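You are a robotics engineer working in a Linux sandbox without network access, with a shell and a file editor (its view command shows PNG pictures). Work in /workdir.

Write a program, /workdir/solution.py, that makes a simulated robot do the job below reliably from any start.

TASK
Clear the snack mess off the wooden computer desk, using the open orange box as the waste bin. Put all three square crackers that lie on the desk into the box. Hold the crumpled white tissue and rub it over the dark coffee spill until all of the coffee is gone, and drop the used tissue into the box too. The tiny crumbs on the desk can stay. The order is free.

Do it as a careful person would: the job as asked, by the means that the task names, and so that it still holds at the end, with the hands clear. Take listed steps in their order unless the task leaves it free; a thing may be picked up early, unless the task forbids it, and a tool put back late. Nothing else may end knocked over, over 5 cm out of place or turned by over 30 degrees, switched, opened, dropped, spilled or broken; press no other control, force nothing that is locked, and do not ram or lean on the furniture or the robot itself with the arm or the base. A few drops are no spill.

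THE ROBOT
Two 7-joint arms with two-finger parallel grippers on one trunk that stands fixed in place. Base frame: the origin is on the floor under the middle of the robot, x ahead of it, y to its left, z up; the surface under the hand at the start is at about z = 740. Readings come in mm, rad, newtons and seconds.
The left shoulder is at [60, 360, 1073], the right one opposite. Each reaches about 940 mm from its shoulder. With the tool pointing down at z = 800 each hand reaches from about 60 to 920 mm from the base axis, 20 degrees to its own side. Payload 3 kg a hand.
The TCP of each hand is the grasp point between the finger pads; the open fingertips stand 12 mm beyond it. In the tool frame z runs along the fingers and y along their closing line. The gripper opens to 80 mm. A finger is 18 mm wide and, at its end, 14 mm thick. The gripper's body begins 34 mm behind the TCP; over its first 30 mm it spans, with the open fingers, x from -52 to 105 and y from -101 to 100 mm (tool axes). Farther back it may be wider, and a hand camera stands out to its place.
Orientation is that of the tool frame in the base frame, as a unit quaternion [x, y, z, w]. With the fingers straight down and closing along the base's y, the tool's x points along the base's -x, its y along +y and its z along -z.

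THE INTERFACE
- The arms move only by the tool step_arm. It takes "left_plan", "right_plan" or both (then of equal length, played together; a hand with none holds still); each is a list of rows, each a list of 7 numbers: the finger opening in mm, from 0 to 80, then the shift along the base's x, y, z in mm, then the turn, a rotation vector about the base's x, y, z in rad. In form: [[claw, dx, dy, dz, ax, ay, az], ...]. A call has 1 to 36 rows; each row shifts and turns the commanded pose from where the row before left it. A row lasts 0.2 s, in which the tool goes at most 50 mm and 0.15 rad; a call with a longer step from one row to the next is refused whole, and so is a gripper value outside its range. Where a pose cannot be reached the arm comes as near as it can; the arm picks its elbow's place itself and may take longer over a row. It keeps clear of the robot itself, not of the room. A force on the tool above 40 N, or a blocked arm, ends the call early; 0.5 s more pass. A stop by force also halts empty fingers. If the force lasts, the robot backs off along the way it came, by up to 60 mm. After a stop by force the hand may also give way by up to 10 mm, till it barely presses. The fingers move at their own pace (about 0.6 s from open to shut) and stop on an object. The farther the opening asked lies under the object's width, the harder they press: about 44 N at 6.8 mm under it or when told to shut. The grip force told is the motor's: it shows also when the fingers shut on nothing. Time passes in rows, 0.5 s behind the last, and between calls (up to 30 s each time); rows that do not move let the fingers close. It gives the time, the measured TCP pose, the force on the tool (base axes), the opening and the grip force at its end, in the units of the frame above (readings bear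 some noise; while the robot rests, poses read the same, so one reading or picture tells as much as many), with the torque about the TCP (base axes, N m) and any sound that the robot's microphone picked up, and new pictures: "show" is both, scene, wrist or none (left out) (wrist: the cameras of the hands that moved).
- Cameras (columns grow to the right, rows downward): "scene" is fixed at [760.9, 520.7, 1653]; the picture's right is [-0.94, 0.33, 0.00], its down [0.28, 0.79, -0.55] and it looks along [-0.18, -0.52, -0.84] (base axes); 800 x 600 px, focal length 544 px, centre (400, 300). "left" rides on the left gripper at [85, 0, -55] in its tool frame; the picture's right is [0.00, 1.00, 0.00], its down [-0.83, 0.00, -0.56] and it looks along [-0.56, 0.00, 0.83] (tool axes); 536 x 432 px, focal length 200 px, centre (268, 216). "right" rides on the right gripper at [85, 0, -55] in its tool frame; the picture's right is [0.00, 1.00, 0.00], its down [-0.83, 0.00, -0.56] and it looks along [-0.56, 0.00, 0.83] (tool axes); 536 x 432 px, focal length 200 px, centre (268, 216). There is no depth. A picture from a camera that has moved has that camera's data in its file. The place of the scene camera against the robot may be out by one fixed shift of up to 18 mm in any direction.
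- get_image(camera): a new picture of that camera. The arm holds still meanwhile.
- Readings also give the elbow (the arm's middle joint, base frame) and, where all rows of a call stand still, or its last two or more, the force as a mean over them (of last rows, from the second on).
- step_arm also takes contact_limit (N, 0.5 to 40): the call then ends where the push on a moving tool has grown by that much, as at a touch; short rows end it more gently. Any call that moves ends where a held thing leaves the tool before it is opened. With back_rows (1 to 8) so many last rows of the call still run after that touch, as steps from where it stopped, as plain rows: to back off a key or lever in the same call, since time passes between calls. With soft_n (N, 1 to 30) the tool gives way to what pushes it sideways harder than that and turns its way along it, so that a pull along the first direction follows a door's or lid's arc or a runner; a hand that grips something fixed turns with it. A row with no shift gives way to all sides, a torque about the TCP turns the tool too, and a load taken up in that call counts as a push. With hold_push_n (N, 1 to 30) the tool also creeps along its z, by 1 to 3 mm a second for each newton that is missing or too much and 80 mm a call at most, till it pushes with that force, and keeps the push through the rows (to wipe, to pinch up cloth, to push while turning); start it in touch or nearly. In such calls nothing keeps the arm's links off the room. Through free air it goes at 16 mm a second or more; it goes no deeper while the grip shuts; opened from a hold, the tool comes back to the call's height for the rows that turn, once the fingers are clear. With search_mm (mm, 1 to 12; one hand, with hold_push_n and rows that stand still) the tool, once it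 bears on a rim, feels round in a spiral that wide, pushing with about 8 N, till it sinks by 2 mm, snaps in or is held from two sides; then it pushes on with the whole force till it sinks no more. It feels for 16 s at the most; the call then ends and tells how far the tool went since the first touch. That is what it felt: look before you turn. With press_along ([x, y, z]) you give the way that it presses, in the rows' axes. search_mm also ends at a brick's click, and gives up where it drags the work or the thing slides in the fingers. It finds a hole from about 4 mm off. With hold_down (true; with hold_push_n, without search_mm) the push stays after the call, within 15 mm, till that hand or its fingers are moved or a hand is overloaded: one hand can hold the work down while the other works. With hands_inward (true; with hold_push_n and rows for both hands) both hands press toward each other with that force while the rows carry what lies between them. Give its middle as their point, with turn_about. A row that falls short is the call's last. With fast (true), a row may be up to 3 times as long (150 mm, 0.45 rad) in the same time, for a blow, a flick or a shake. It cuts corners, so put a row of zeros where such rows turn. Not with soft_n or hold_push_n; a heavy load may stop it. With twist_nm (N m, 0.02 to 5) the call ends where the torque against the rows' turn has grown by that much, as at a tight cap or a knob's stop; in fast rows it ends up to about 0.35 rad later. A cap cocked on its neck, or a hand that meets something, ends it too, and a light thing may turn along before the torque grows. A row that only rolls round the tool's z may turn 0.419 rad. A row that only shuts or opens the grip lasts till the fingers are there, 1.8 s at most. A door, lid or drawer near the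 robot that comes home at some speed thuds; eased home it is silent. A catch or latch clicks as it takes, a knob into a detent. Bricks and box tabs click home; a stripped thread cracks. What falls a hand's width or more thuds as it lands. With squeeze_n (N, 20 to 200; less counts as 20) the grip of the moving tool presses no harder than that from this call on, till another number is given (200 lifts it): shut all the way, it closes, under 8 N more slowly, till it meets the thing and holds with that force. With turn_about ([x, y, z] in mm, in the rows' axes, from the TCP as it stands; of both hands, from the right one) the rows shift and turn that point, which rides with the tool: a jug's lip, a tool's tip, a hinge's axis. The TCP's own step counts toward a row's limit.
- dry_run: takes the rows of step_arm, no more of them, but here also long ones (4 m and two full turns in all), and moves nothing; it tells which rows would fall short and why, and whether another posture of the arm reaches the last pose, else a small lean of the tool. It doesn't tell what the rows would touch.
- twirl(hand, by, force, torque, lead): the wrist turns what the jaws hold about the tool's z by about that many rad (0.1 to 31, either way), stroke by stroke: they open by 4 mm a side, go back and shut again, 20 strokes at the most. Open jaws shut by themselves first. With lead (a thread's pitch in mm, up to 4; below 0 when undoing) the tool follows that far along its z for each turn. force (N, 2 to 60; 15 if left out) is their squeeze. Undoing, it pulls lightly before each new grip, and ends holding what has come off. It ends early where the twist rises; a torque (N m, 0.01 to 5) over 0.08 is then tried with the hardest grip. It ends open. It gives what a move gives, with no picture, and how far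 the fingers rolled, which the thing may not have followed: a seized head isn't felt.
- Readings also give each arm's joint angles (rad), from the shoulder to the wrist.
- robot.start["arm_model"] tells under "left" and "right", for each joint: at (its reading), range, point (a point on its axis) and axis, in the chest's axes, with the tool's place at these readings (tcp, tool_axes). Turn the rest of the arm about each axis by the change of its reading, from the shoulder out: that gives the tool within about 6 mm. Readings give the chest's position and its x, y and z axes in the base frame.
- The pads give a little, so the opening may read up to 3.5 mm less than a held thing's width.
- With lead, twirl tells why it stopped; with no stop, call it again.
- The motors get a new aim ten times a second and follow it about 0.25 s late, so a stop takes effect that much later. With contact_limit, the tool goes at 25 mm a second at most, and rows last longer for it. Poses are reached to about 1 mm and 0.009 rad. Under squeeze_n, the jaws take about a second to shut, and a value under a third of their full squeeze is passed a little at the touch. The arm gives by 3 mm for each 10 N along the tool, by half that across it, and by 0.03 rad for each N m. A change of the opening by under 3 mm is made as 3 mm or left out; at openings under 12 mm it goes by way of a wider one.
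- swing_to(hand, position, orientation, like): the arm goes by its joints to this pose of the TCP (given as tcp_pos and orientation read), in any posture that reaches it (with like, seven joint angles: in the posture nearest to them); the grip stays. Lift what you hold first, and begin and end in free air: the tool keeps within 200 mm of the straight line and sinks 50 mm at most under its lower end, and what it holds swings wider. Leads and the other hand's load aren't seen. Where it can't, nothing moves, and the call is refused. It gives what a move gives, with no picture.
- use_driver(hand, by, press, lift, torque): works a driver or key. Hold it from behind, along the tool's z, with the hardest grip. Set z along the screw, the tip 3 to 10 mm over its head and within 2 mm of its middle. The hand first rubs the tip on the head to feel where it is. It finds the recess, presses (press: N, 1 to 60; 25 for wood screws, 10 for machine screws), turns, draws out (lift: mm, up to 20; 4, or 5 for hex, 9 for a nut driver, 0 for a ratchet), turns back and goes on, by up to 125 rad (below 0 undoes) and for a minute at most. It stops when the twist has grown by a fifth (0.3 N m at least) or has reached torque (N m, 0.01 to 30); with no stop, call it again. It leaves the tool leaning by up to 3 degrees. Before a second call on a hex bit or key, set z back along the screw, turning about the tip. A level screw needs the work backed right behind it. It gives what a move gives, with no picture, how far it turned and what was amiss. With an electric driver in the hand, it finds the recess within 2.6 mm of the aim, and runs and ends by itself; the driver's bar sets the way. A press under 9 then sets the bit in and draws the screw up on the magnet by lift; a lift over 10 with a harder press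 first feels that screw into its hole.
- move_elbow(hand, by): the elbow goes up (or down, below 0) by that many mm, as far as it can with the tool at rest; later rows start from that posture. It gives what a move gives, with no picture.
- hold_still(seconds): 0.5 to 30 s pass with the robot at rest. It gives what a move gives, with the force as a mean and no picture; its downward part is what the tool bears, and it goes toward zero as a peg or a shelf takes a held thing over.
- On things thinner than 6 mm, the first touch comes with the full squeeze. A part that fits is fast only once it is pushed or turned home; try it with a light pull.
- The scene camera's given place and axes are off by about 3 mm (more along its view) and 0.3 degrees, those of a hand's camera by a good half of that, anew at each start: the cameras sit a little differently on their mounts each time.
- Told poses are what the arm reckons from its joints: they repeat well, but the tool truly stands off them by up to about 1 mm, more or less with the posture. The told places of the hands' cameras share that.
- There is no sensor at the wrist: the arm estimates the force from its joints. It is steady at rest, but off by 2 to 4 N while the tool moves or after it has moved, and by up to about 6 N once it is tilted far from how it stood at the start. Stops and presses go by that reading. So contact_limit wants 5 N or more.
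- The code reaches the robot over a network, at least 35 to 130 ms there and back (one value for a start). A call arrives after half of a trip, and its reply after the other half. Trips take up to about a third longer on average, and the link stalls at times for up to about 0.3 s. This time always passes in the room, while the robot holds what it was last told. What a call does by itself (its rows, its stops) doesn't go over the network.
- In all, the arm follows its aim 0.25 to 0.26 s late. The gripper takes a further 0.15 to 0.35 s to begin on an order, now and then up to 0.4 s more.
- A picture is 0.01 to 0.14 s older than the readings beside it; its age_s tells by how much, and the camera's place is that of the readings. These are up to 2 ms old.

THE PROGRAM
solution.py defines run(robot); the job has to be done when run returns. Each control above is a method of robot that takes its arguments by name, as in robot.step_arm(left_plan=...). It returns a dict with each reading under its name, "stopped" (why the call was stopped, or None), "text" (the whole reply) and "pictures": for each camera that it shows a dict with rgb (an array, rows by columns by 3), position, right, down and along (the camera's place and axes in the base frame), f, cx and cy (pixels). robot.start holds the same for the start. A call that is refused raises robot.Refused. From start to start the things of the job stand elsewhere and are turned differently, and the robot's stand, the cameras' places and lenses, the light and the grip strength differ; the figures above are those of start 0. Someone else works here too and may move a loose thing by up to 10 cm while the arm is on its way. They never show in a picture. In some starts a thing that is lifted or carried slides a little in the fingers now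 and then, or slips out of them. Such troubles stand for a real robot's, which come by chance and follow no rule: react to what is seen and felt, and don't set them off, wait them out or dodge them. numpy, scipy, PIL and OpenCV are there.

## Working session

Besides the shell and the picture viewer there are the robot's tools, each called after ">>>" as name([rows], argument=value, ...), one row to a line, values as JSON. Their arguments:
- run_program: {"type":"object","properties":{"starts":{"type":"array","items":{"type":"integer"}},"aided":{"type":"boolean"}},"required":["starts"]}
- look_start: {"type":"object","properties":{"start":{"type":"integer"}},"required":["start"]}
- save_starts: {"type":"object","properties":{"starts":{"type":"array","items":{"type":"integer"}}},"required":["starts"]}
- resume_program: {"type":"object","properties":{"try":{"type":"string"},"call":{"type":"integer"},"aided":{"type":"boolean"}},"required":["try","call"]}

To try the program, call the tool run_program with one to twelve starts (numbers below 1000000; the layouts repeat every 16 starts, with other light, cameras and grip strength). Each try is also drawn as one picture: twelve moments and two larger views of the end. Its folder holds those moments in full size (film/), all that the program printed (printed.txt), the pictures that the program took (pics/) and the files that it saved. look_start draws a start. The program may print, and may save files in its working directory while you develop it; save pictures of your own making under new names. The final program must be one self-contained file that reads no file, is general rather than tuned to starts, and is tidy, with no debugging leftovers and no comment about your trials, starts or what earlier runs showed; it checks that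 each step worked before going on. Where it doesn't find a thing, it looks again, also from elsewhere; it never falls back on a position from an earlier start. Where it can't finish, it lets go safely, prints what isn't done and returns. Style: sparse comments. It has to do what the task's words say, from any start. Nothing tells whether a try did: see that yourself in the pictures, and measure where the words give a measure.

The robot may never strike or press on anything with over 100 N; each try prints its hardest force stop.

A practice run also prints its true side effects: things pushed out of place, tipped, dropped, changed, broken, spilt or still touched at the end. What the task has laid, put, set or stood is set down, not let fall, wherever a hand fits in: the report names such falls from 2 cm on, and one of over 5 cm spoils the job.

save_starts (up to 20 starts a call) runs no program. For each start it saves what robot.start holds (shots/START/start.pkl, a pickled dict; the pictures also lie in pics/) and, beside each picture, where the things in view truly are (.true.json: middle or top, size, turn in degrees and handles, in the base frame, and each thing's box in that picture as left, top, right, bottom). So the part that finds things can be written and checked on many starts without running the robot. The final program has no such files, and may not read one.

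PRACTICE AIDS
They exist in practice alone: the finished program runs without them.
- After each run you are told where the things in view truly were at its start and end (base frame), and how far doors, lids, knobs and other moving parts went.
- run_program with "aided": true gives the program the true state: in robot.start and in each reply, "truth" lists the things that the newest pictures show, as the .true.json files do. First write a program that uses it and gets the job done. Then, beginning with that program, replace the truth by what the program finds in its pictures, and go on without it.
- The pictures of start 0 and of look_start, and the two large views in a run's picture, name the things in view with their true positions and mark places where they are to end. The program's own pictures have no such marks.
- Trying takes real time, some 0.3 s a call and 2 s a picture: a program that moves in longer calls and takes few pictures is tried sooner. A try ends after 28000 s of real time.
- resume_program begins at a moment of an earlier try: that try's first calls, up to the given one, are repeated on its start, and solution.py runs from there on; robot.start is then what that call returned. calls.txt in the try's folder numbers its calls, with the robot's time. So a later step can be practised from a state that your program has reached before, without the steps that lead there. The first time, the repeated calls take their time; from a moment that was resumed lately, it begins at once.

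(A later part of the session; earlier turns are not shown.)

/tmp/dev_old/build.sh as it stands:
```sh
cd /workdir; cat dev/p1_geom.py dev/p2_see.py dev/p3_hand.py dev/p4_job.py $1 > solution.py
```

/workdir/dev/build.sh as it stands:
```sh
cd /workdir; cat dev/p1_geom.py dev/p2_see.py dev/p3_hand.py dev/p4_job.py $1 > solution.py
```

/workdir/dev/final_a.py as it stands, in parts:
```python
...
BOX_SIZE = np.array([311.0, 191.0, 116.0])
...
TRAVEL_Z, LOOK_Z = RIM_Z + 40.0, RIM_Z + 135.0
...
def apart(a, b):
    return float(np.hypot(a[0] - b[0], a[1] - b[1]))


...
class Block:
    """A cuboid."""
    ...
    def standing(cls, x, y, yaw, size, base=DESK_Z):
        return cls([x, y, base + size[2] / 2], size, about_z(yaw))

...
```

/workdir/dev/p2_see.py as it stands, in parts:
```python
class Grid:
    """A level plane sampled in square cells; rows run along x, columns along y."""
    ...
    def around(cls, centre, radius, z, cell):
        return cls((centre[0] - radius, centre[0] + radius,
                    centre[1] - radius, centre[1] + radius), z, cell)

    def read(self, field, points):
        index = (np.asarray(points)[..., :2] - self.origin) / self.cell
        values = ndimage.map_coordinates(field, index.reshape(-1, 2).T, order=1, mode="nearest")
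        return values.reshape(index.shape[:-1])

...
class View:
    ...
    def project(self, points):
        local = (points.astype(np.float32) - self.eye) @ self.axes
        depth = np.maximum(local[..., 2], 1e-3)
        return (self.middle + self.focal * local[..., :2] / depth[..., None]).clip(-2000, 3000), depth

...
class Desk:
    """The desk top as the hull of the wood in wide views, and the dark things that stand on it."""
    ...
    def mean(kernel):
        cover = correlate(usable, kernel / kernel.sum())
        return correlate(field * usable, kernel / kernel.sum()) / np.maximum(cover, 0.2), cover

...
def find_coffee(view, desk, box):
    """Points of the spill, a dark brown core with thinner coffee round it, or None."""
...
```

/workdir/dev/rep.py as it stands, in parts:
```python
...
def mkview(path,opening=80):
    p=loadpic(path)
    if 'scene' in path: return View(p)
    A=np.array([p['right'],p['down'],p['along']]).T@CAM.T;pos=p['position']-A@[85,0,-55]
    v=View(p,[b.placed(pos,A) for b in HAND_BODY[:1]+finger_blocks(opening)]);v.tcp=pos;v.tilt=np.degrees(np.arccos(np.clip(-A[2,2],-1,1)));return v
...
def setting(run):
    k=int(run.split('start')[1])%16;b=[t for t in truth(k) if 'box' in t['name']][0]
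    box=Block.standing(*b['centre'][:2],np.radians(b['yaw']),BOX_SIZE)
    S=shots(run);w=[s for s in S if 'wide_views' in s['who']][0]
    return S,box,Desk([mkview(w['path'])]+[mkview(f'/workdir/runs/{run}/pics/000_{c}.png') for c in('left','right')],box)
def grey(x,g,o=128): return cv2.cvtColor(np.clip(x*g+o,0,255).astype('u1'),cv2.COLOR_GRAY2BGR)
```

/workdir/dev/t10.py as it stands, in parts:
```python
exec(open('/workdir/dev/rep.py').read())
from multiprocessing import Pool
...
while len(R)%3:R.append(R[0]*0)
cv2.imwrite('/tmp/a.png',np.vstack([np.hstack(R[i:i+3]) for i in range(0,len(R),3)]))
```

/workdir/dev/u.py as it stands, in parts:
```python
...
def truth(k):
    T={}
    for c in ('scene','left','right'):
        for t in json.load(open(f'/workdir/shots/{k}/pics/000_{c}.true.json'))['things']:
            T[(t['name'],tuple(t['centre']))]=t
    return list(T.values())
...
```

View /workdir/runs/019_start209/film.png

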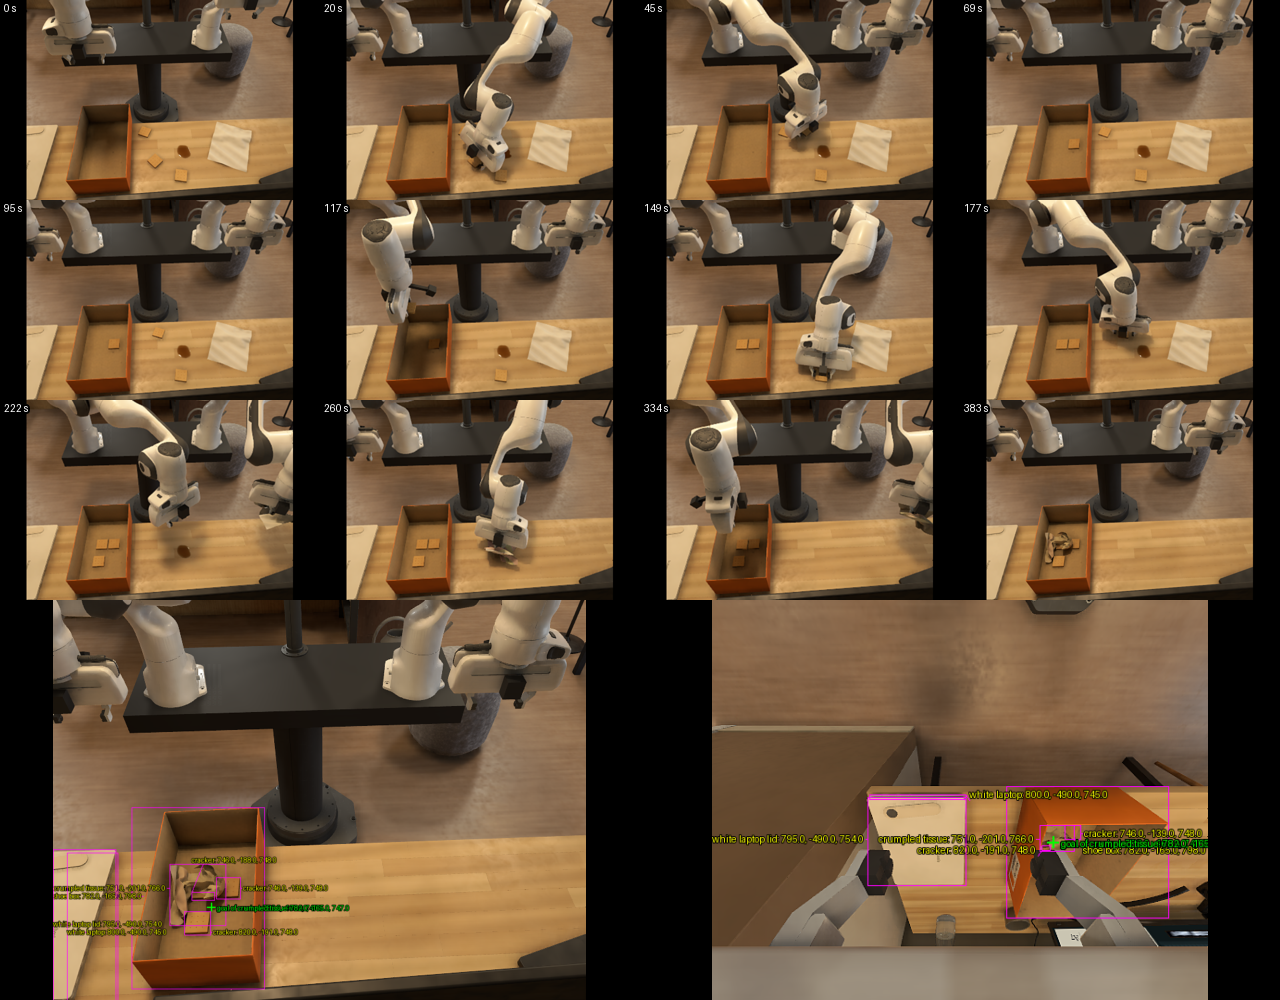

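```bash
cd /workdir && cat > dev/ends2.py <<'EOF'
# logger-free runs: box before the tissue, box at the end, spill before, spill after
exec(open('/workdir/dev/rep.py').read())
rows=[]
for run in sys.argv[1:]:
    k=int(run.split('start')[1])%16;b=[t for t in truth(k) if 'box' in t['name']][0]
    box=Block.standing(*b['centre'][:2],np.radians(b['yaw']),BOX_SIZE)
    R=[(f,mkview(f,66)) for f in sorted(glob.glob(f'/workdir/runs/{run}/pics/*_right.png'))[1:]]
    w=sorted(glob.glob(f'/workdir/runs/{run}/pics/*_left.png'))[1]
    desk=Desk([mkview(w)]+[mkview(f'/workdir/runs/{run}/pics/000_{c}.png') for c in('left','right')],box)
    c=find_coffee(mkview(w),desk,box).mean(0)
    sp=[i for i,(f,v) in enumerate(R) if abs(v.tilt-11.46)<1 and abs(v.tcp[2]-TRAVEL_Z)<6]
    over=[i for i,(f,v) in enumerate(R) if i>sp[-1] and apart(v.tcp,box.centre)<110 and v.tcp[2]>970]
    row=[]
    for i in (over[0],over[-1]):
        f,v=R[i];g=Grid.around(box.centre,170,750,340/220);px,_=v.project(g.points)
        row.append(cv2.convertScaleAbs(cv2.remap(cv2.imread(f),px,None,cv2.INTER_LINEAR),alpha=1.6))
    g=Grid.around(c,110,740,1)
    for i in (sp[1],sp[-1]):
        f,v=R[i];px,_=v.project(g.points)
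        row.append(cv2.convertScaleAbs(cv2.remap(cv2.imread(f),px,None,cv2.INTER_LINEAR),alpha=1.2))
    cv2.putText(row[0],run.split('start')[1],(4,20),0,0.7,(0,0,255),2)
    rows.append(np.hstack(row));print(run,'passes',len(sp)-2)
while len(rows)%2: rows.append(rows[0]*0)
cv2.imwrite('/tmp/a.png',np.vstack([np.hstack(rows[i:i+2]) for i in range(0,len(rows),2)]))
EOF
python3 dev/ends2.py $(ls runs | grep 019_); sh dev/build.sh dev/p9_log.py
```

```text
019_start208 passes 3
019_start209 passes 3
019_start210 passes 3
019_start211 passes 3
019_start212 passes 3
019_start213 passes 5
019_start214 passes 3
019_start215 passes 3
019_start216 passes 3
019_start217 passes 3
019_start218 passes 3
019_start219 passes 3
```

View /tmp/a.png

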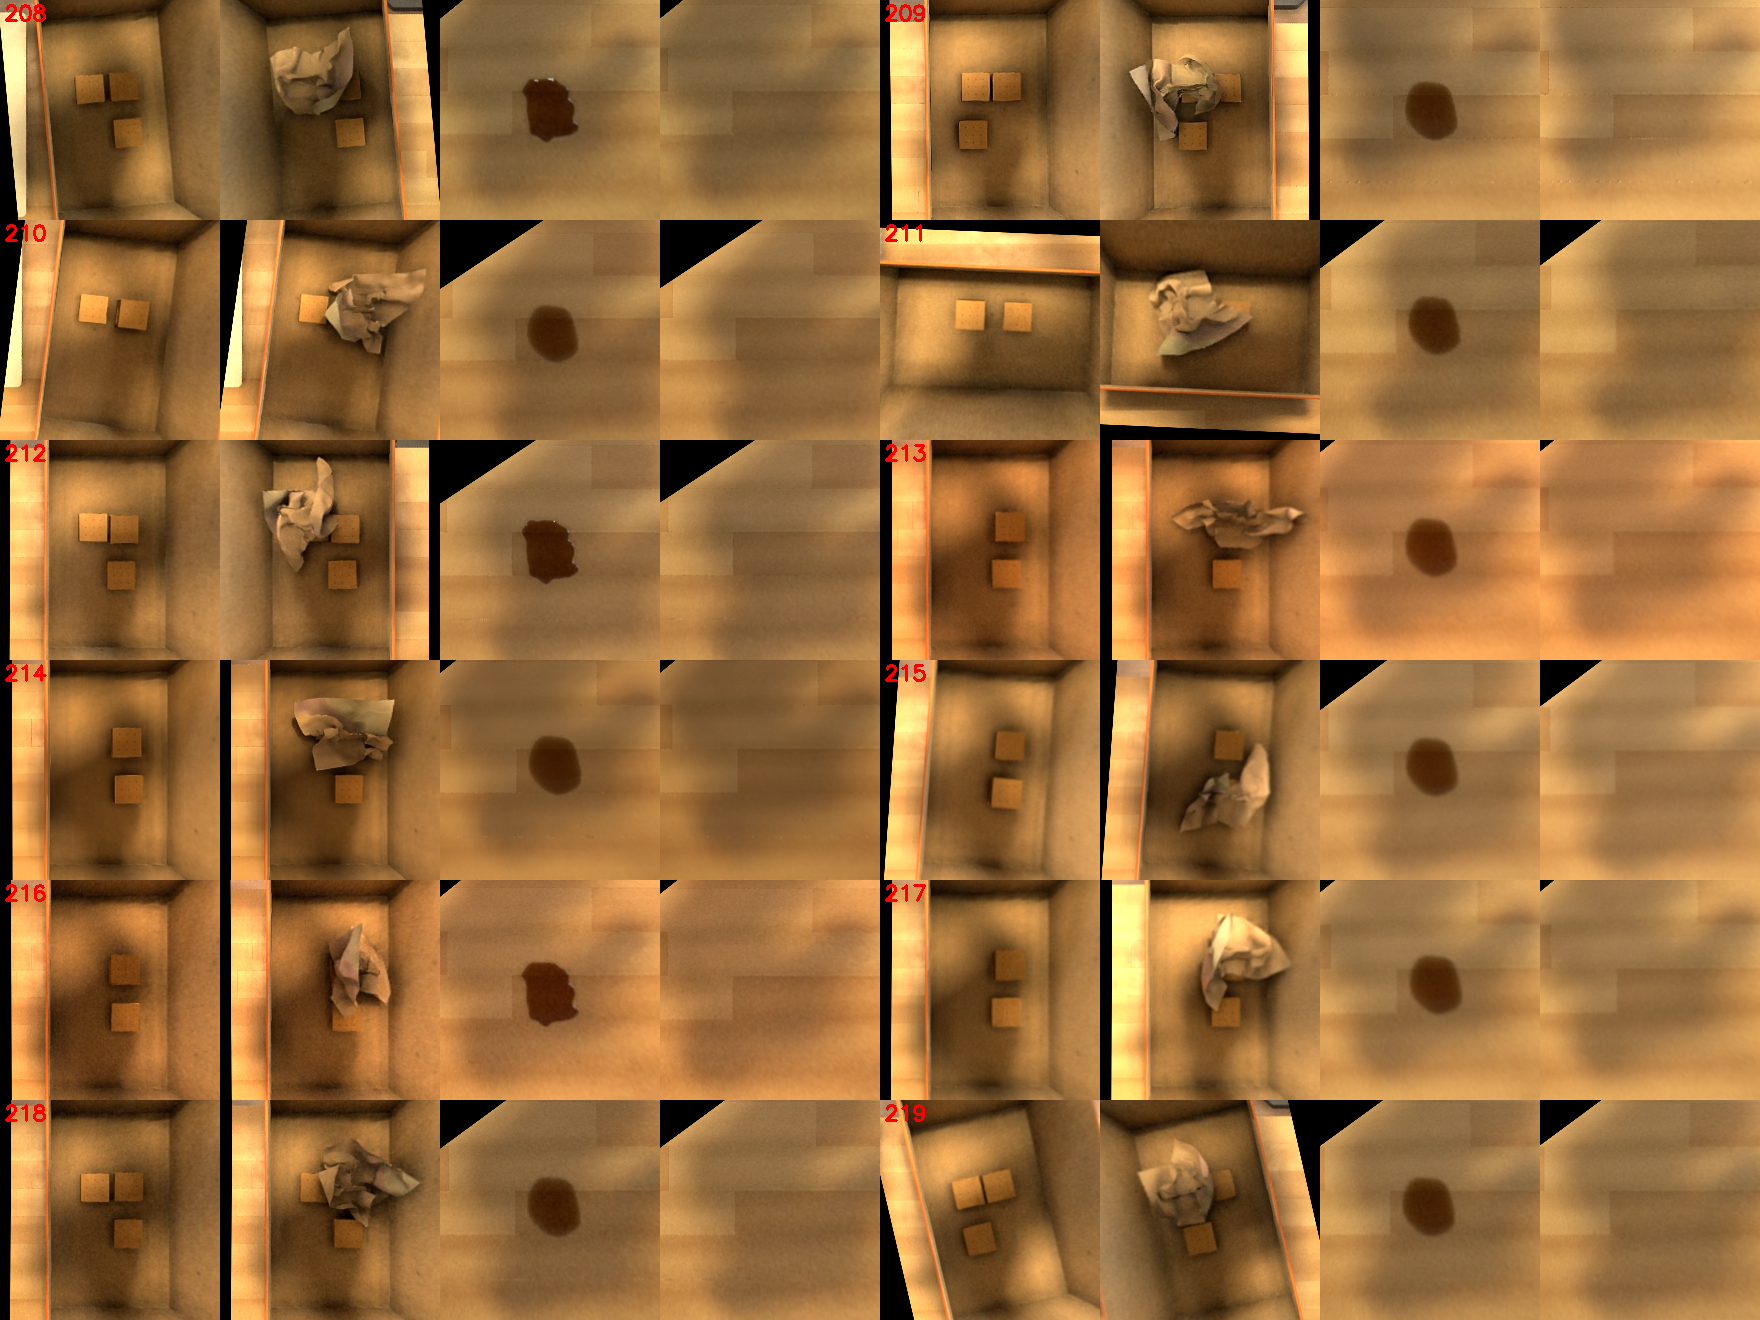

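>>> run_program(starts=[209,213,214], aided=true)

```text
start 209: the program ran to its end; ended at 400 s after 190 calls; force stops 0; side effects: none; picture: runs/020_start209/film.png
truly, at the start (base frame, mm): cracker middle [690.0, -15.0, 744.0], turned -113.0 degrees; shoe box middle [782.0, -165.0, 798.0], turned 1.0 degrees; cracker middle [825.0, 25.0, 744.0], turned -47.0 degrees; cracker middle [888.0, 119.0, 744.0], turned 80.0 degrees; crumpled tissue middle [766.0, 332.0, 745.0], its own corners [[649.0, 301.0, 742.0], [825.0, 228.0, 741.0], [885.0, 364.0, 740.0], [706.0, 436.0, 747.0]], 98% lying open
truly, at the end (base frame, mm): cracker middle [746.0, -188.0, 748.0], turned 90.0 degrees; shoe box middle [782.0, -165.0, 798.0], turned 1.0 degrees; cracker middle [745.0, -140.0, 748.0], turned 0.0 degrees; cracker middle [820.0, -191.0, 748.0], turned 1.0 degrees; crumpled tissue middle [756.0, -209.0, 773.0], its own corners [[683.0, -186.0, 763.0], [717.0, -239.0, 822.0], [829.0, -257.0, 750.0], [783.0, -159.0, 805.0]], 29% lying open; white laptop lid middle [795.0, -490.0, 754.0], turned to -0.0 degrees (shut 0.0, open 110.0); white laptop middle [800.0, -490.0, 745.0], turned 180.0 degrees
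truly, parts that move: white laptop lid turns from 0 (shut) to 110 (open) degrees: -0 at the start, -0 to -0 on the way, -0 at the end; monitor power key slides from 0 (shut) to 2 (open) mm: -0 at the start, -0 to -0 on the way, -0 at the end; black laptop power key slides from 0 (shut) to 2 (open) mm: -0 at the start, -0 to -0 on the way, -0 at the end; black laptop lid turns from 0 (shut) to 110 (open) degrees: 94 at the start, 94 to 94 on the way, 94 at the end
real 776

start 213: the program ran to its end; ended at 492 s after 217 calls; force stops 0; side effects: none; picture: runs/020_start213/film.png
truly, at the start (base frame, mm): cracker middle [722.0, 87.0, 744.0], turned -164.0 degrees; shoe box middle [755.0, -150.0, 798.0], turned 0.0 degrees; cracker middle [635.0, 115.0, 744.0], turned -46.0 degrees; cracker middle [783.0, 16.0, 744.0], turned -156.0 degrees; crumpled tissue middle [716.0, 382.0, 745.0], its own corners [[599.0, 351.0, 742.0], [775.0, 278.0, 741.0], [835.0, 414.0, 740.0], [656.0, 486.0, 747.0]], 98% lying open
truly, at the end (base frame, mm): cracker middle [791.0, -129.0, 748.0], turned -90.0 degrees; shoe box middle [755.0, -150.0, 798.0], turned 0.0 degrees; cracker middle [719.0, -125.0, 748.0], turned 90.0 degrees; cracker middle [720.0, -125.0, 757.0], turned 0.0 degrees; crumpled tissue middle [733.0, -123.0, 773.0], its own corners [[810.0, -105.0, 762.0], [732.0, -65.0, 756.0], [663.0, -142.0, 774.0], [709.0, -173.0, 822.0]], 35% lying open; white laptop lid middle [745.0, -440.0, 754.0], turned to -0.0 degrees (shut 0.0, open 110.0); white laptop middle [750.0, -440.0, 745.0], turned 180.0 degrees
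truly, parts that move: monitor power key slides from 0 (shut) to 2 (open) mm: -0 at the start, -0 to -0 on the way, -0 at the end; white laptop lid turns from 0 (shut) to 110 (open) degrees: -0 at the start, -0 to -0 on the way, -0 at the end; black laptop lid turns from 0 (shut) to 110 (open) degrees: 94 at the start, 94 to 94 on the way, 94 at the end; black laptop power key slides from 0 (shut) to 2 (open) mm: -0 at the start, -0 to -0 on the way, -0 at the end
real 1150

start 214: the program ran to its end; ended at 377 s after 198 calls; force stops 0; side effects: none; picture: runs/020_start214/film.png
truly, at the start (base frame, mm): cracker middle [870.0, 186.0, 744.0], turned 77.0 degrees; shoe box middle [755.0, -150.0, 798.0], turned 0.0 degrees; cracker middle [765.0, 29.0, 744.0], turned -73.0 degrees; cracker middle [627.0, 138.0, 744.0], turned 128.0 degrees; crumpled tissue middle [716.0, 382.0, 745.0], its own corners [[599.0, 351.0, 742.0], [775.0, 278.0, 741.0], [835.0, 414.0, 740.0], [656.0, 486.0, 747.0]], 98% lying open
truly, at the end (base frame, mm): shoe box middle [755.0, -150.0, 798.0], turned 0.0 degrees; cracker middle [788.0, -125.0, 748.0], turned -89.0 degrees; crumpled tissue middle [711.0, -122.0, 772.0], its own corners [[792.0, -135.0, 762.0], [716.0, -90.0, 812.0], [671.0, -137.0, 750.0], [671.0, -127.0, 802.0]], 30% lying open; white laptop lid middle [745.0, -440.0, 754.0], turned to -0.0 degrees (shut 0.0, open 110.0); white laptop middle [750.0, -440.0, 745.0], turned 180.0 degrees
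truly, parts that move: white laptop lid turns from 0 (shut) to 110 (open) degrees: -0 at the start, -0 to -0 on the way, -0 at the end; monitor power key slides from 0 (shut) to 2 (open) mm: -0 at the start, -0 to -0 on the way, -0 at the end; black laptop power key slides from 0 (shut) to 2 (open) mm: -0 at the start, -0 to -0 on the way, -0 at the end; black laptop lid turns from 0 (shut) to 110 (open) degrees: 94 at the start, 94 to 94 on the way, 94 at the end
Trying again: the left hand lost what it held.
real 726
```

```bash
cd /workdir && cp dev/final_a.py solution.py && python3 - <<'EOF'
import re
A=[l.split() for l in open('runs/019_start209/calls.txt')]
L=[l for l in open('runs/020_start209/log.txt') if re.match(r'\d+ ',l)]
B=[l.split() for l in open('runs/020_start209/calls.txt')]
def seg(C):
    out=[];cur=[];t=0
    for i,c in enumerate(C):
        cur.append((int(c[0]),round(float(c[1])-t,1)));t=float(c[1])
        if 'get_image' in c[3]: out.append(cur[:-1]);cur=[]
    return out
for a,b in zip(seg(A),seg(B)):
    da,db=[x[1] for x in a],[x[1] for x in b]
    if len(da)!=len(db) or any(abs(x-y)>0.9 for x,y in zip(da,db)):
        print('019',a);print('020',[(n,d,L[n-1].split('] ')[-1].split()[0][:28]) for n,d in b]);print()
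EOF
python3 - <<'EOF'
import cv2,glob,numpy as np
T=[]
for r in sorted(glob.glob('/workdir/runs/019_*')):
    im=cv2.resize(cv2.imread(sorted(glob.glob(r+'/film/*.png'))[-1]),(480,360),interpolation=cv2.INTER_AREA)
    cv2.putText(im,r[-3:],(4,24),0,0.8,(0,0,255),2);T.append(im)
cv2.imwrite('/tmp/a.png',np.vstack([np.hstack(T[i:i+4]) for i in range(0,12,4)]))
EOF
```

```text
019 []
020 [(126, 1.5, 'move<travel<look_at_spill<wi')]

019 [(173, 3.6), (174, 1.1), (175, 5.8), (176, 1.6), (177, 1.1), (178, 2.2)]
020 [(174, 1.4, 'move<pinch_tissue<bin_tissue')]

019 [(180, 1.1), (181, 1.4), (182, 6.4), (183, 1.7), (184, 1.8), (185, 0.8)]
020 [(176, 3.4, 'feel<pinch_tissue<bin_tissue'), (177, 1.2, 'pinch_tissue<bin_tissue'), (178, 5.8, 'take<pinch_tissue<bin_tissue'), (179, 1.7, 'move<rise<pinch_tissue<bin_t'), (180, 1.1, 'move<rise<bin_tissue'), (181, 2.4, 'move<travel<look_at_box<lowe')]
```

View /tmp/a.png

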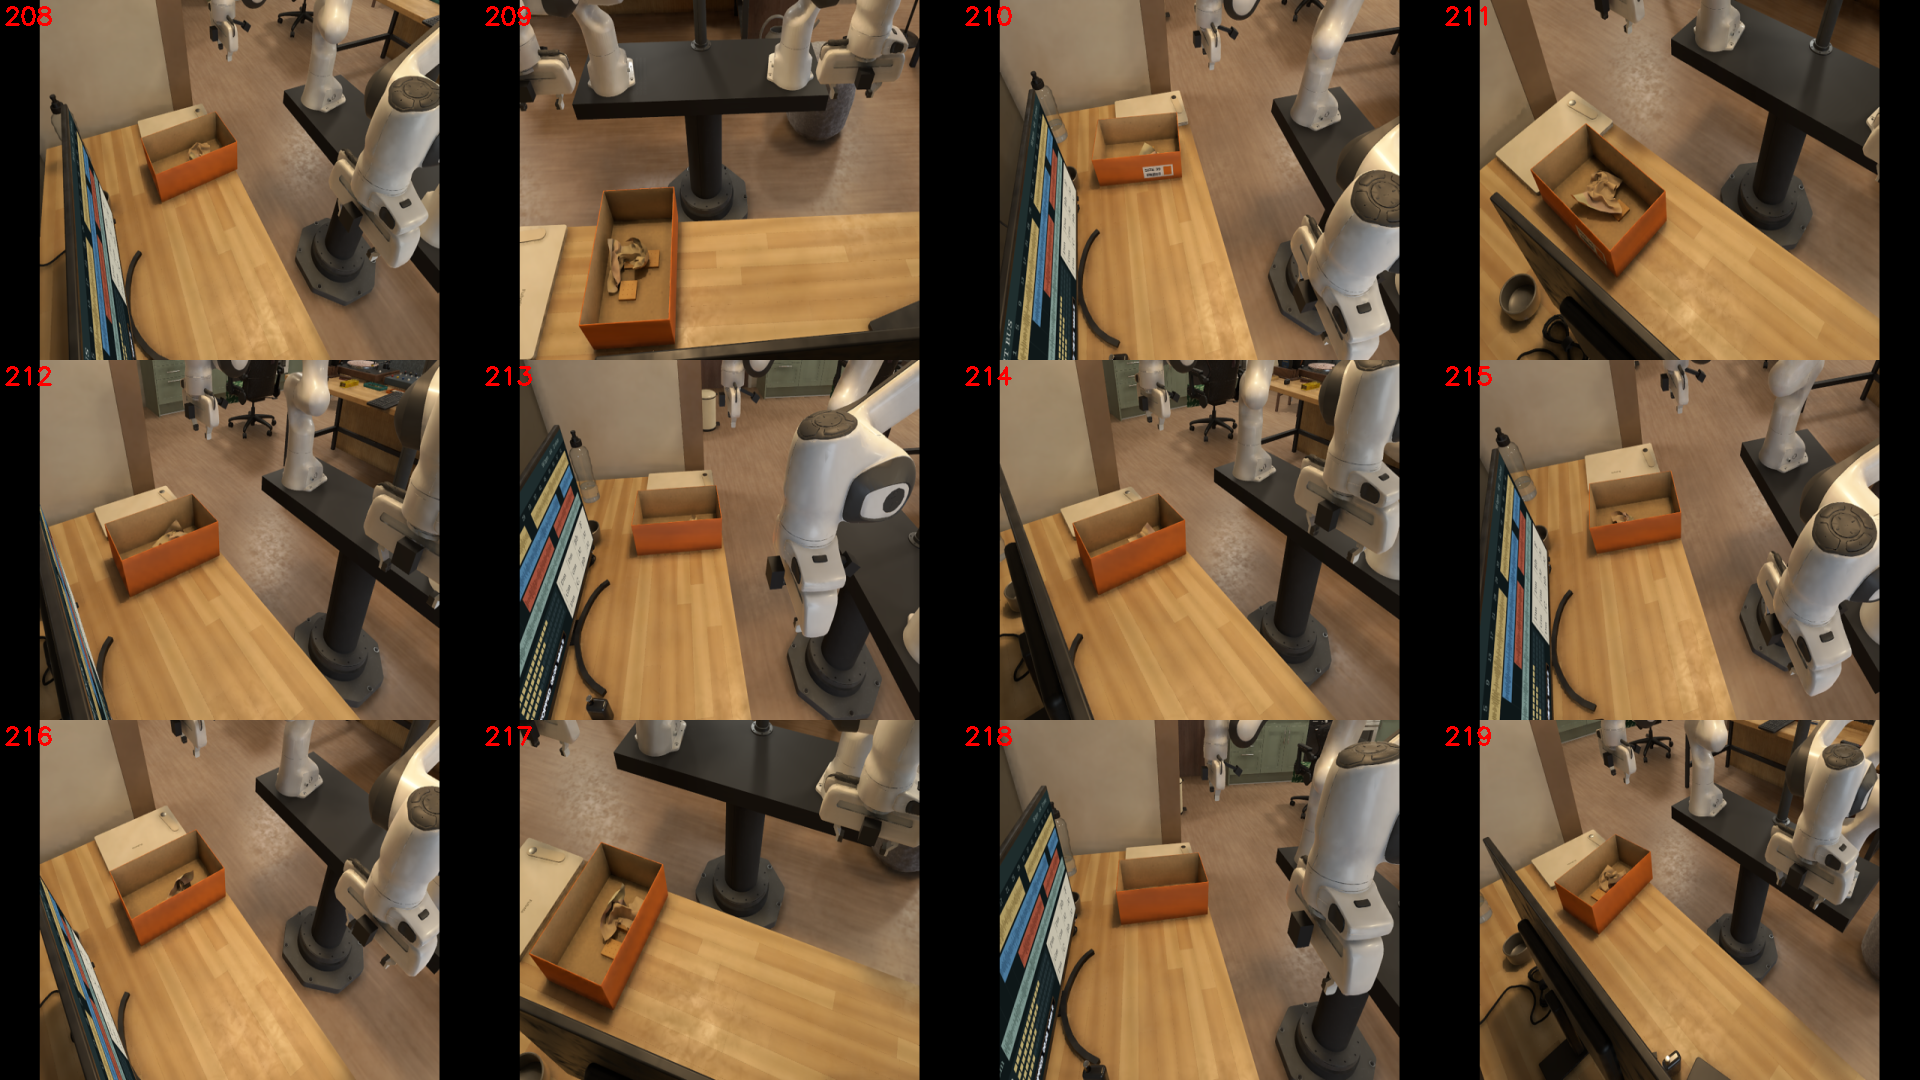

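```bash
cd /workdir && python3 - <<'EOF'
import re,difflib
A=[l.split() for l in open('runs/019_start209/calls.txt')]
L=[l for l in open('runs/020_start209/log.txt') if re.match(r'\d+ ',l)]
B=[l.split() for l in open('runs/020_start209/calls.txt')]
def dur(C):
    t=0;o=[]
    for c in C:o.append((int(c[0]),c[3],round(float(c[1])-t,1)));t=float(c[1])
    return o
a,b=dur(A),dur(B)
sm=difflib.SequenceMatcher(None,[x[1] for x in a],[x[1] for x in b],autojunk=False)
for tag,i1,i2,j1,j2 in sm.get_opcodes():
    if tag!='equal': print(tag,a[i1:i2],b[j1:j2]);continue
    for x,y in zip(a[i1:i2],b[j1:j2]):
        if abs(x[2]-y[2])>0.25: print(x,y[0],y[2],L[y[0]-1].split('] ')[-1].split()[0][:40] if 'step' in y[1] else '')
print(a[120:])
EOF
cat runs/019_start209/printed.txt; python3 - <<'EOF'
import re,glob
for f in sorted(glob.glob('/workdir/runs/016_*/log.txt')+glob.glob('/workdir/runs/020_*/log.txt')):
    big=[]
    for l in open(f):
        m=re.match(r'(\d+) t\S+ [LR] \[.*?\] o \S+ \S+ f \[(.*?)\] q \[.*?\] (\S*)',l)
        if m:
            v=sum(float(x)**2 for x in m[2].split(','))**.5
            if v>12: big.append((m[1],round(v),m[3][:22]))
    print(f.split('/')[-2],big)
EOF
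```

```text
(4, 'step_arm', 1.8) 4 2.5 move<travel<wide_views<survey
(8, 'step_arm', 2.0) 8 2.7 move<pick_cracker<carry_cracker<clear_cr
(16, 'step_arm', 1.5) 16 1.8 move<carry_cracker<clear_crackers
(22, 'step_arm', 3.1) 22 3.9 move<travel<pick_cracker<carry_cracker<c
(26, 'step_arm', 1.6) 26 2.3 move<pick_cracker<carry_cracker<clear_cr
(34, 'step_arm', 1.3) 34 2.1 move<lower_into_box<carry_cracker<clear_
(44, 'step_arm', 1.9) 44 2.2 move<pick_cracker<carry_cracker<clear_cr
(84, 'step_arm', 3.4) 84 3.7 feel<pick_cracker<carry_cracker<clear_cr
(106, 'step_arm', 1.5) 106 1.1 move<lower_into_box<carry_cracker<clear_
(115, 'step_arm', 1.9) 115 2.7 move<travel<pinch_tissue<wipe
(119, 'step_arm', 3.3) 119 3.6 feel<pinch_tissue<wipe
(122, 'step_arm', 1.5) 122 2.3 move<rise<pinch_tissue<wipe
(124, 'step_arm', 3.3) 124 3.9 move<travel<look_at_spill<wipe
insert [] [(126, 'step_arm', 1.5)]
(128, 'step_arm', 2.8) 129 2.2 move<travel<rub<wipe
(129, 'step_arm', 1.9) 130 1.3 move<travel<rub<wipe
(137, 'step_arm', 3.3) 138 4.0 move<travel<make_room<rub<wipe
(139, 'step_arm', 1.4) 140 2.0 move<travel<rub<wipe
(144, 'step_arm', 3.9) 145 3.4 rub<wipe
(145, 'step_arm', 1.6) 146 2.3 move<rise<rub<wipe
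(146, 'step_arm', 1.9) 147 2.5 move<travel<make_room<look_at_spill<wipe
(147, 'step_arm', 3.3) 148 3.9 move<travel<look_at_spill<wipe
(150, 'step_arm', 1.9) 151 2.8 move<travel<rub<wipe
(151, 'step_arm', 1.3) 152 2.0 move<travel<rub<wipe
(152, 'step_arm', 2.8) 153 3.1 feel<rub<wipe
(157, 'step_arm', 2.4) 158 3.2 move<travel<make_room<look_at_spill<wipe
(158, 'step_arm', 3.1) 159 4.0 move<travel<look_at_spill<wipe
(160, 'step_arm', 3.3) 161 2.4 move<travel<look_at_box<bin_tissue
(169, 'step_arm', 2.9) 170 3.5 move<travel<pinch_tissue<bin_tissue
(173, 'step_arm', 3.6) 174 1.4 move<pinch_tissue<bin_tissue
insert [] [(175, 'get_image', 0.1), (176, 'step_arm', 3.4)]
(181, 'step_arm', 1.4) 184 1.9 move<lower_into_box<bin_tissue
(185, 'step_arm', 0.8) 188 1.5 move<travel<look_at_box<bin_tissue
(187, 'step_arm', 3.1) 190 3.9 move<travel<finish
[(121, 'step_arm', 5.8), (122, 'step_arm', 1.5), (123, 'step_arm', 1.2), (124, 'step_arm', 3.3), (125, 'get_image', 0.1), (126, 'get_image', 0.1), (127, 'step_arm', 3.9), (128, 'step_arm', 2.8), (129, 'step_arm', 1.9), (130, 'step_arm', 3.0), (131, 'step_arm', 7.8), (132, 'step_arm', 3.5), (133, 'step_arm', 1.6), (134, 'step_arm', 2.2), (135, 'step_arm', 4.1), (136, 'get_image', 0.1), (137, 'step_arm', 3.3), (138, 'step_arm', 2.1), (139, 'step_arm', 1.4), (140, 'step_arm', 2.9), (141, 'step_arm', 7.7), (142, 'step_arm', 7.8), (143, 'step_arm', 7.8), (144, 'step_arm', 3.9), (145, 'step_arm', 1.6), (146, 'step_arm', 1.9), (147, 'step_arm', 3.3), (148, 'get_image', 0.1), (149, 'step_arm', 4.0), (150, 'step_arm', 1.9), (151, 'step_arm', 1.3), (152, 'step_arm', 2.8), (153, 'step_arm', 7.8), (154, 'step_arm', 7.8), (155, 'step_arm', 0.9), (156, 'step_arm', 1.6), (157, 'step_arm', 2.4), (158, 'step_arm', 3.1), (159, 'get_image', 0.1), (160, 'step_arm',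 3.3), (161, 'get_image', 0.1), (162, 'step_arm', 3.1), (163, 'step_arm', 2.4), (164, 'step_arm', 1.4), (165, 'step_arm', 1.8), (166, 'step_arm', 1.6), (167, 'get_image', 0.0), (168, 'step_arm', 2.7), (169, 'step_arm', 2.9), (170, 'get_image', 0.1), (171, 'step_arm', 1.6), (172, 'get_image', 0.0), (173, 'step_arm', 3.6), (174, 'step_arm', 1.1), (175, 'step_arm', 5.8), (176, 'step_arm', 1.6), (177, 'step_arm', 1.1), (178, 'step_arm', 2.2), (179, 'get_image', 0.1), (180, 'step_arm', 1.1), (181, 'step_arm', 1.4), (182, 'step_arm', 6.4), (183, 'step_arm', 1.7), (184, 'step_arm', 1.8), (185, 'step_arm', 0.8), (186, 'get_image', 0.1), (187, 'step_arm', 3.1)]
016_start100 []
016_start101 []
016_start102 []
016_start103 []
016_start104 []
016_start105 []
016_start107 []
016_start108 []
016_start109 []
016_start110 []
016_start111 []
016_start112 []
020_start209 []
020_start213 []
020_start214 []
```

```bash
cd /workdir && cat > solution.py <<'EOF'
def run(robot):
    s = robot.start
    print(s.get("stopped"), s["clock"], s["left_tcp_pos"], s["left_contact_force"], s["right_tcp_pos"], s["right_contact_force"])
EOF
```

```text
(no output)
```

>>> resume_program(try="019_start209", call=121)

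```text
start 209: the program ran to its end; ended at 216 s after 0 calls; force stops 1, the hardest at 40 N; side effects: tissue is still touched; picture: runs/021_start209/film.png
truly, at the start (base frame, mm): cracker middle [690.0, -15.0, 744.0], turned -113.0 degrees; shoe box middle [782.0, -165.0, 798.0], turned 1.0 degrees; cracker middle [825.0, 25.0, 744.0], turned -47.0 degrees; cracker middle [888.0, 119.0, 744.0], turned 80.0 degrees; crumpled tissue middle [766.0, 332.0, 745.0], its own corners [[649.0, 301.0, 742.0], [825.0, 228.0, 741.0], [885.0, 364.0, 740.0], [706.0, 436.0, 747.0]], 98% lying open
truly, at the end (base frame, mm): cracker middle [746.0, -188.0, 748.0], turned 90.0 degrees; shoe box middle [782.0, -165.0, 798.0], turned 1.0 degrees; cracker middle [746.0, -139.0, 748.0], turned 0.0 degrees; cracker middle [820.0, -191.0, 748.0], turned 0.0 degrees; crumpled tissue middle [762.0, 339.0, 754.0], its own corners [[701.0, 273.0, 773.0], [832.0, 290.0, 743.0], [800.0, 420.0, 755.0], [727.0, 402.0, 789.0]], 49% lying open; black vape middle [984.0, 372.0, 784.0], turned -10.0 degrees; black laptop middle [978.0, 598.0, 748.0], turned -74.0 degrees; white laptop lid middle [795.0, -490.0, 754.0], turned to -0.0 degrees (shut 0.0, open 110.0); white laptop middle [800.0, -490.0, 745.0], turned 180.0 degrees; monitor middle [1109.0, 188.0, 943.0], turned -88.0 degrees
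truly, parts that move: white laptop lid turns from 0 (shut) to 110 (open) degrees: -0 at the start, -0 to -0 on the way, -0 at the end; black laptop lid turns from 0 (shut) to 110 (open) degrees: 94 at the start, 94 to 94 on the way, 94 at the end
None 215.7 [764.1, 332.2, 753.4] [-2.1, -1.1, 4.4] [520.1, -400.0, 1020.3] [-0.2, 0.4, 0.7]
```

>>> resume_program(try="019_start209", call=40)

```text
start 209: the program ran to its end; ended at 65 s after 0 calls; force stops 0; side effects: none; picture: runs/022_start209/film.png
truly, at the start (base frame, mm): cracker middle [690.0, -15.0, 744.0], turned -113.0 degrees; shoe box middle [782.0, -165.0, 798.0], turned 1.0 degrees; cracker middle [825.0, 25.0, 744.0], turned -47.0 degrees; cracker middle [888.0, 119.0, 744.0], turned 80.0 degrees; crumpled tissue middle [766.0, 332.0, 745.0], its own corners [[649.0, 301.0, 742.0], [825.0, 228.0, 741.0], [885.0, 364.0, 740.0], [706.0, 436.0, 747.0]], 98% lying open
truly, at the end (base frame, mm): cracker middle [690.0, -15.0, 744.0], turned -113.0 degrees; shoe box middle [782.0, -165.0, 798.0], turned 1.0 degrees; cracker middle [746.0, -139.0, 748.0], turned 0.0 degrees; cracker middle [888.0, 119.0, 744.0], turned 80.0 degrees; crumpled tissue middle [766.0, 332.0, 745.0], its own corners [[649.0, 301.0, 742.0], [825.0, 228.0, 741.0], [885.0, 364.0, 740.0], [706.0, 436.0, 747.0]], 98% lying open; monitor power key middle [1092.0, -83.0, 806.0], slid to -0.0 (shut 0.0, open 2.0); white laptop lid middle [795.0, -490.0, 754.0], turned to -0.0 degrees (shut 0.0, open 110.0); white laptop middle [800.0, -490.0, 745.0], turned 180.0 degrees; small grey cup middle [1145.0, -200.0, 765.0], turned 0.0 degrees; tied charging lead middle [1136.0, -50.0, 751.0], turned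 86.0 degrees
truly, parts that move: white laptop lid turns from 0 (shut) to 110 (open) degrees: -0 at the start, -0 to -0 on the way, -0 at the end; monitor power key slides from 0 (shut) to 2 (open) mm: -0 at the start, -0 to -0 on the way, -0 at the end
None 65.1 [520.5, 399.8, 1019.6] [0.3, -0.3, -0.1] [782.6, -167.0, 990.4] [0.6, -0.4, 1.2]
```

>>> resume_program(try="019_start209", call=76)

```text
start 209: the program ran to its end; ended at 129 s after 0 calls; force stops 0; side effects: none; picture: runs/023_start209/film.png
truly, at the start (base frame, mm): cracker middle [690.0, -15.0, 744.0], turned -113.0 degrees; shoe box middle [782.0, -165.0, 798.0], turned 1.0 degrees; cracker middle [825.0, 25.0, 744.0], turned -47.0 degrees; cracker middle [888.0, 119.0, 744.0], turned 80.0 degrees; crumpled tissue middle [766.0, 332.0, 745.0], its own corners [[649.0, 301.0, 742.0], [825.0, 228.0, 741.0], [885.0, 364.0, 740.0], [706.0, 436.0, 747.0]], 98% lying open
truly, at the end (base frame, mm): cracker middle [746.0, -188.0, 748.0], turned 90.0 degrees; shoe box middle [782.0, -165.0, 798.0], turned 1.0 degrees; cracker middle [746.0, -139.0, 748.0], turned 0.0 degrees; cracker middle [888.0, 119.0, 744.0], turned 80.0 degrees; crumpled tissue middle [766.0, 332.0, 745.0], its own corners [[649.0, 301.0, 742.0], [825.0, 228.0, 741.0], [885.0, 364.0, 740.0], [706.0, 436.0, 747.0]], 98% lying open; white laptop lid middle [795.0, -490.0, 754.0], turned to -0.0 degrees (shut 0.0, open 110.0); white laptop middle [800.0, -490.0, 745.0], turned 180.0 degrees; small grey cup middle [1145.0, -200.0, 765.0], turned 0.0 degrees; tied charging lead middle [1136.0, -50.0, 751.0], turned 86.0 degrees
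truly, parts that move: monitor power key slides from 0 (shut) to 2 (open) mm: -0 at the start, -0 to -0 on the way, -0 at the end; white laptop lid turns from 0 (shut) to 110 (open) degrees: -0 at the start, -0 to -0 on the way, -0 at the end
None 129.1 [520.4, 399.7, 1020.6] [-1.4, -0.7, 0.1] [781.9, -166.1, 991.2] [0.1, -0.3, 0.5]
```

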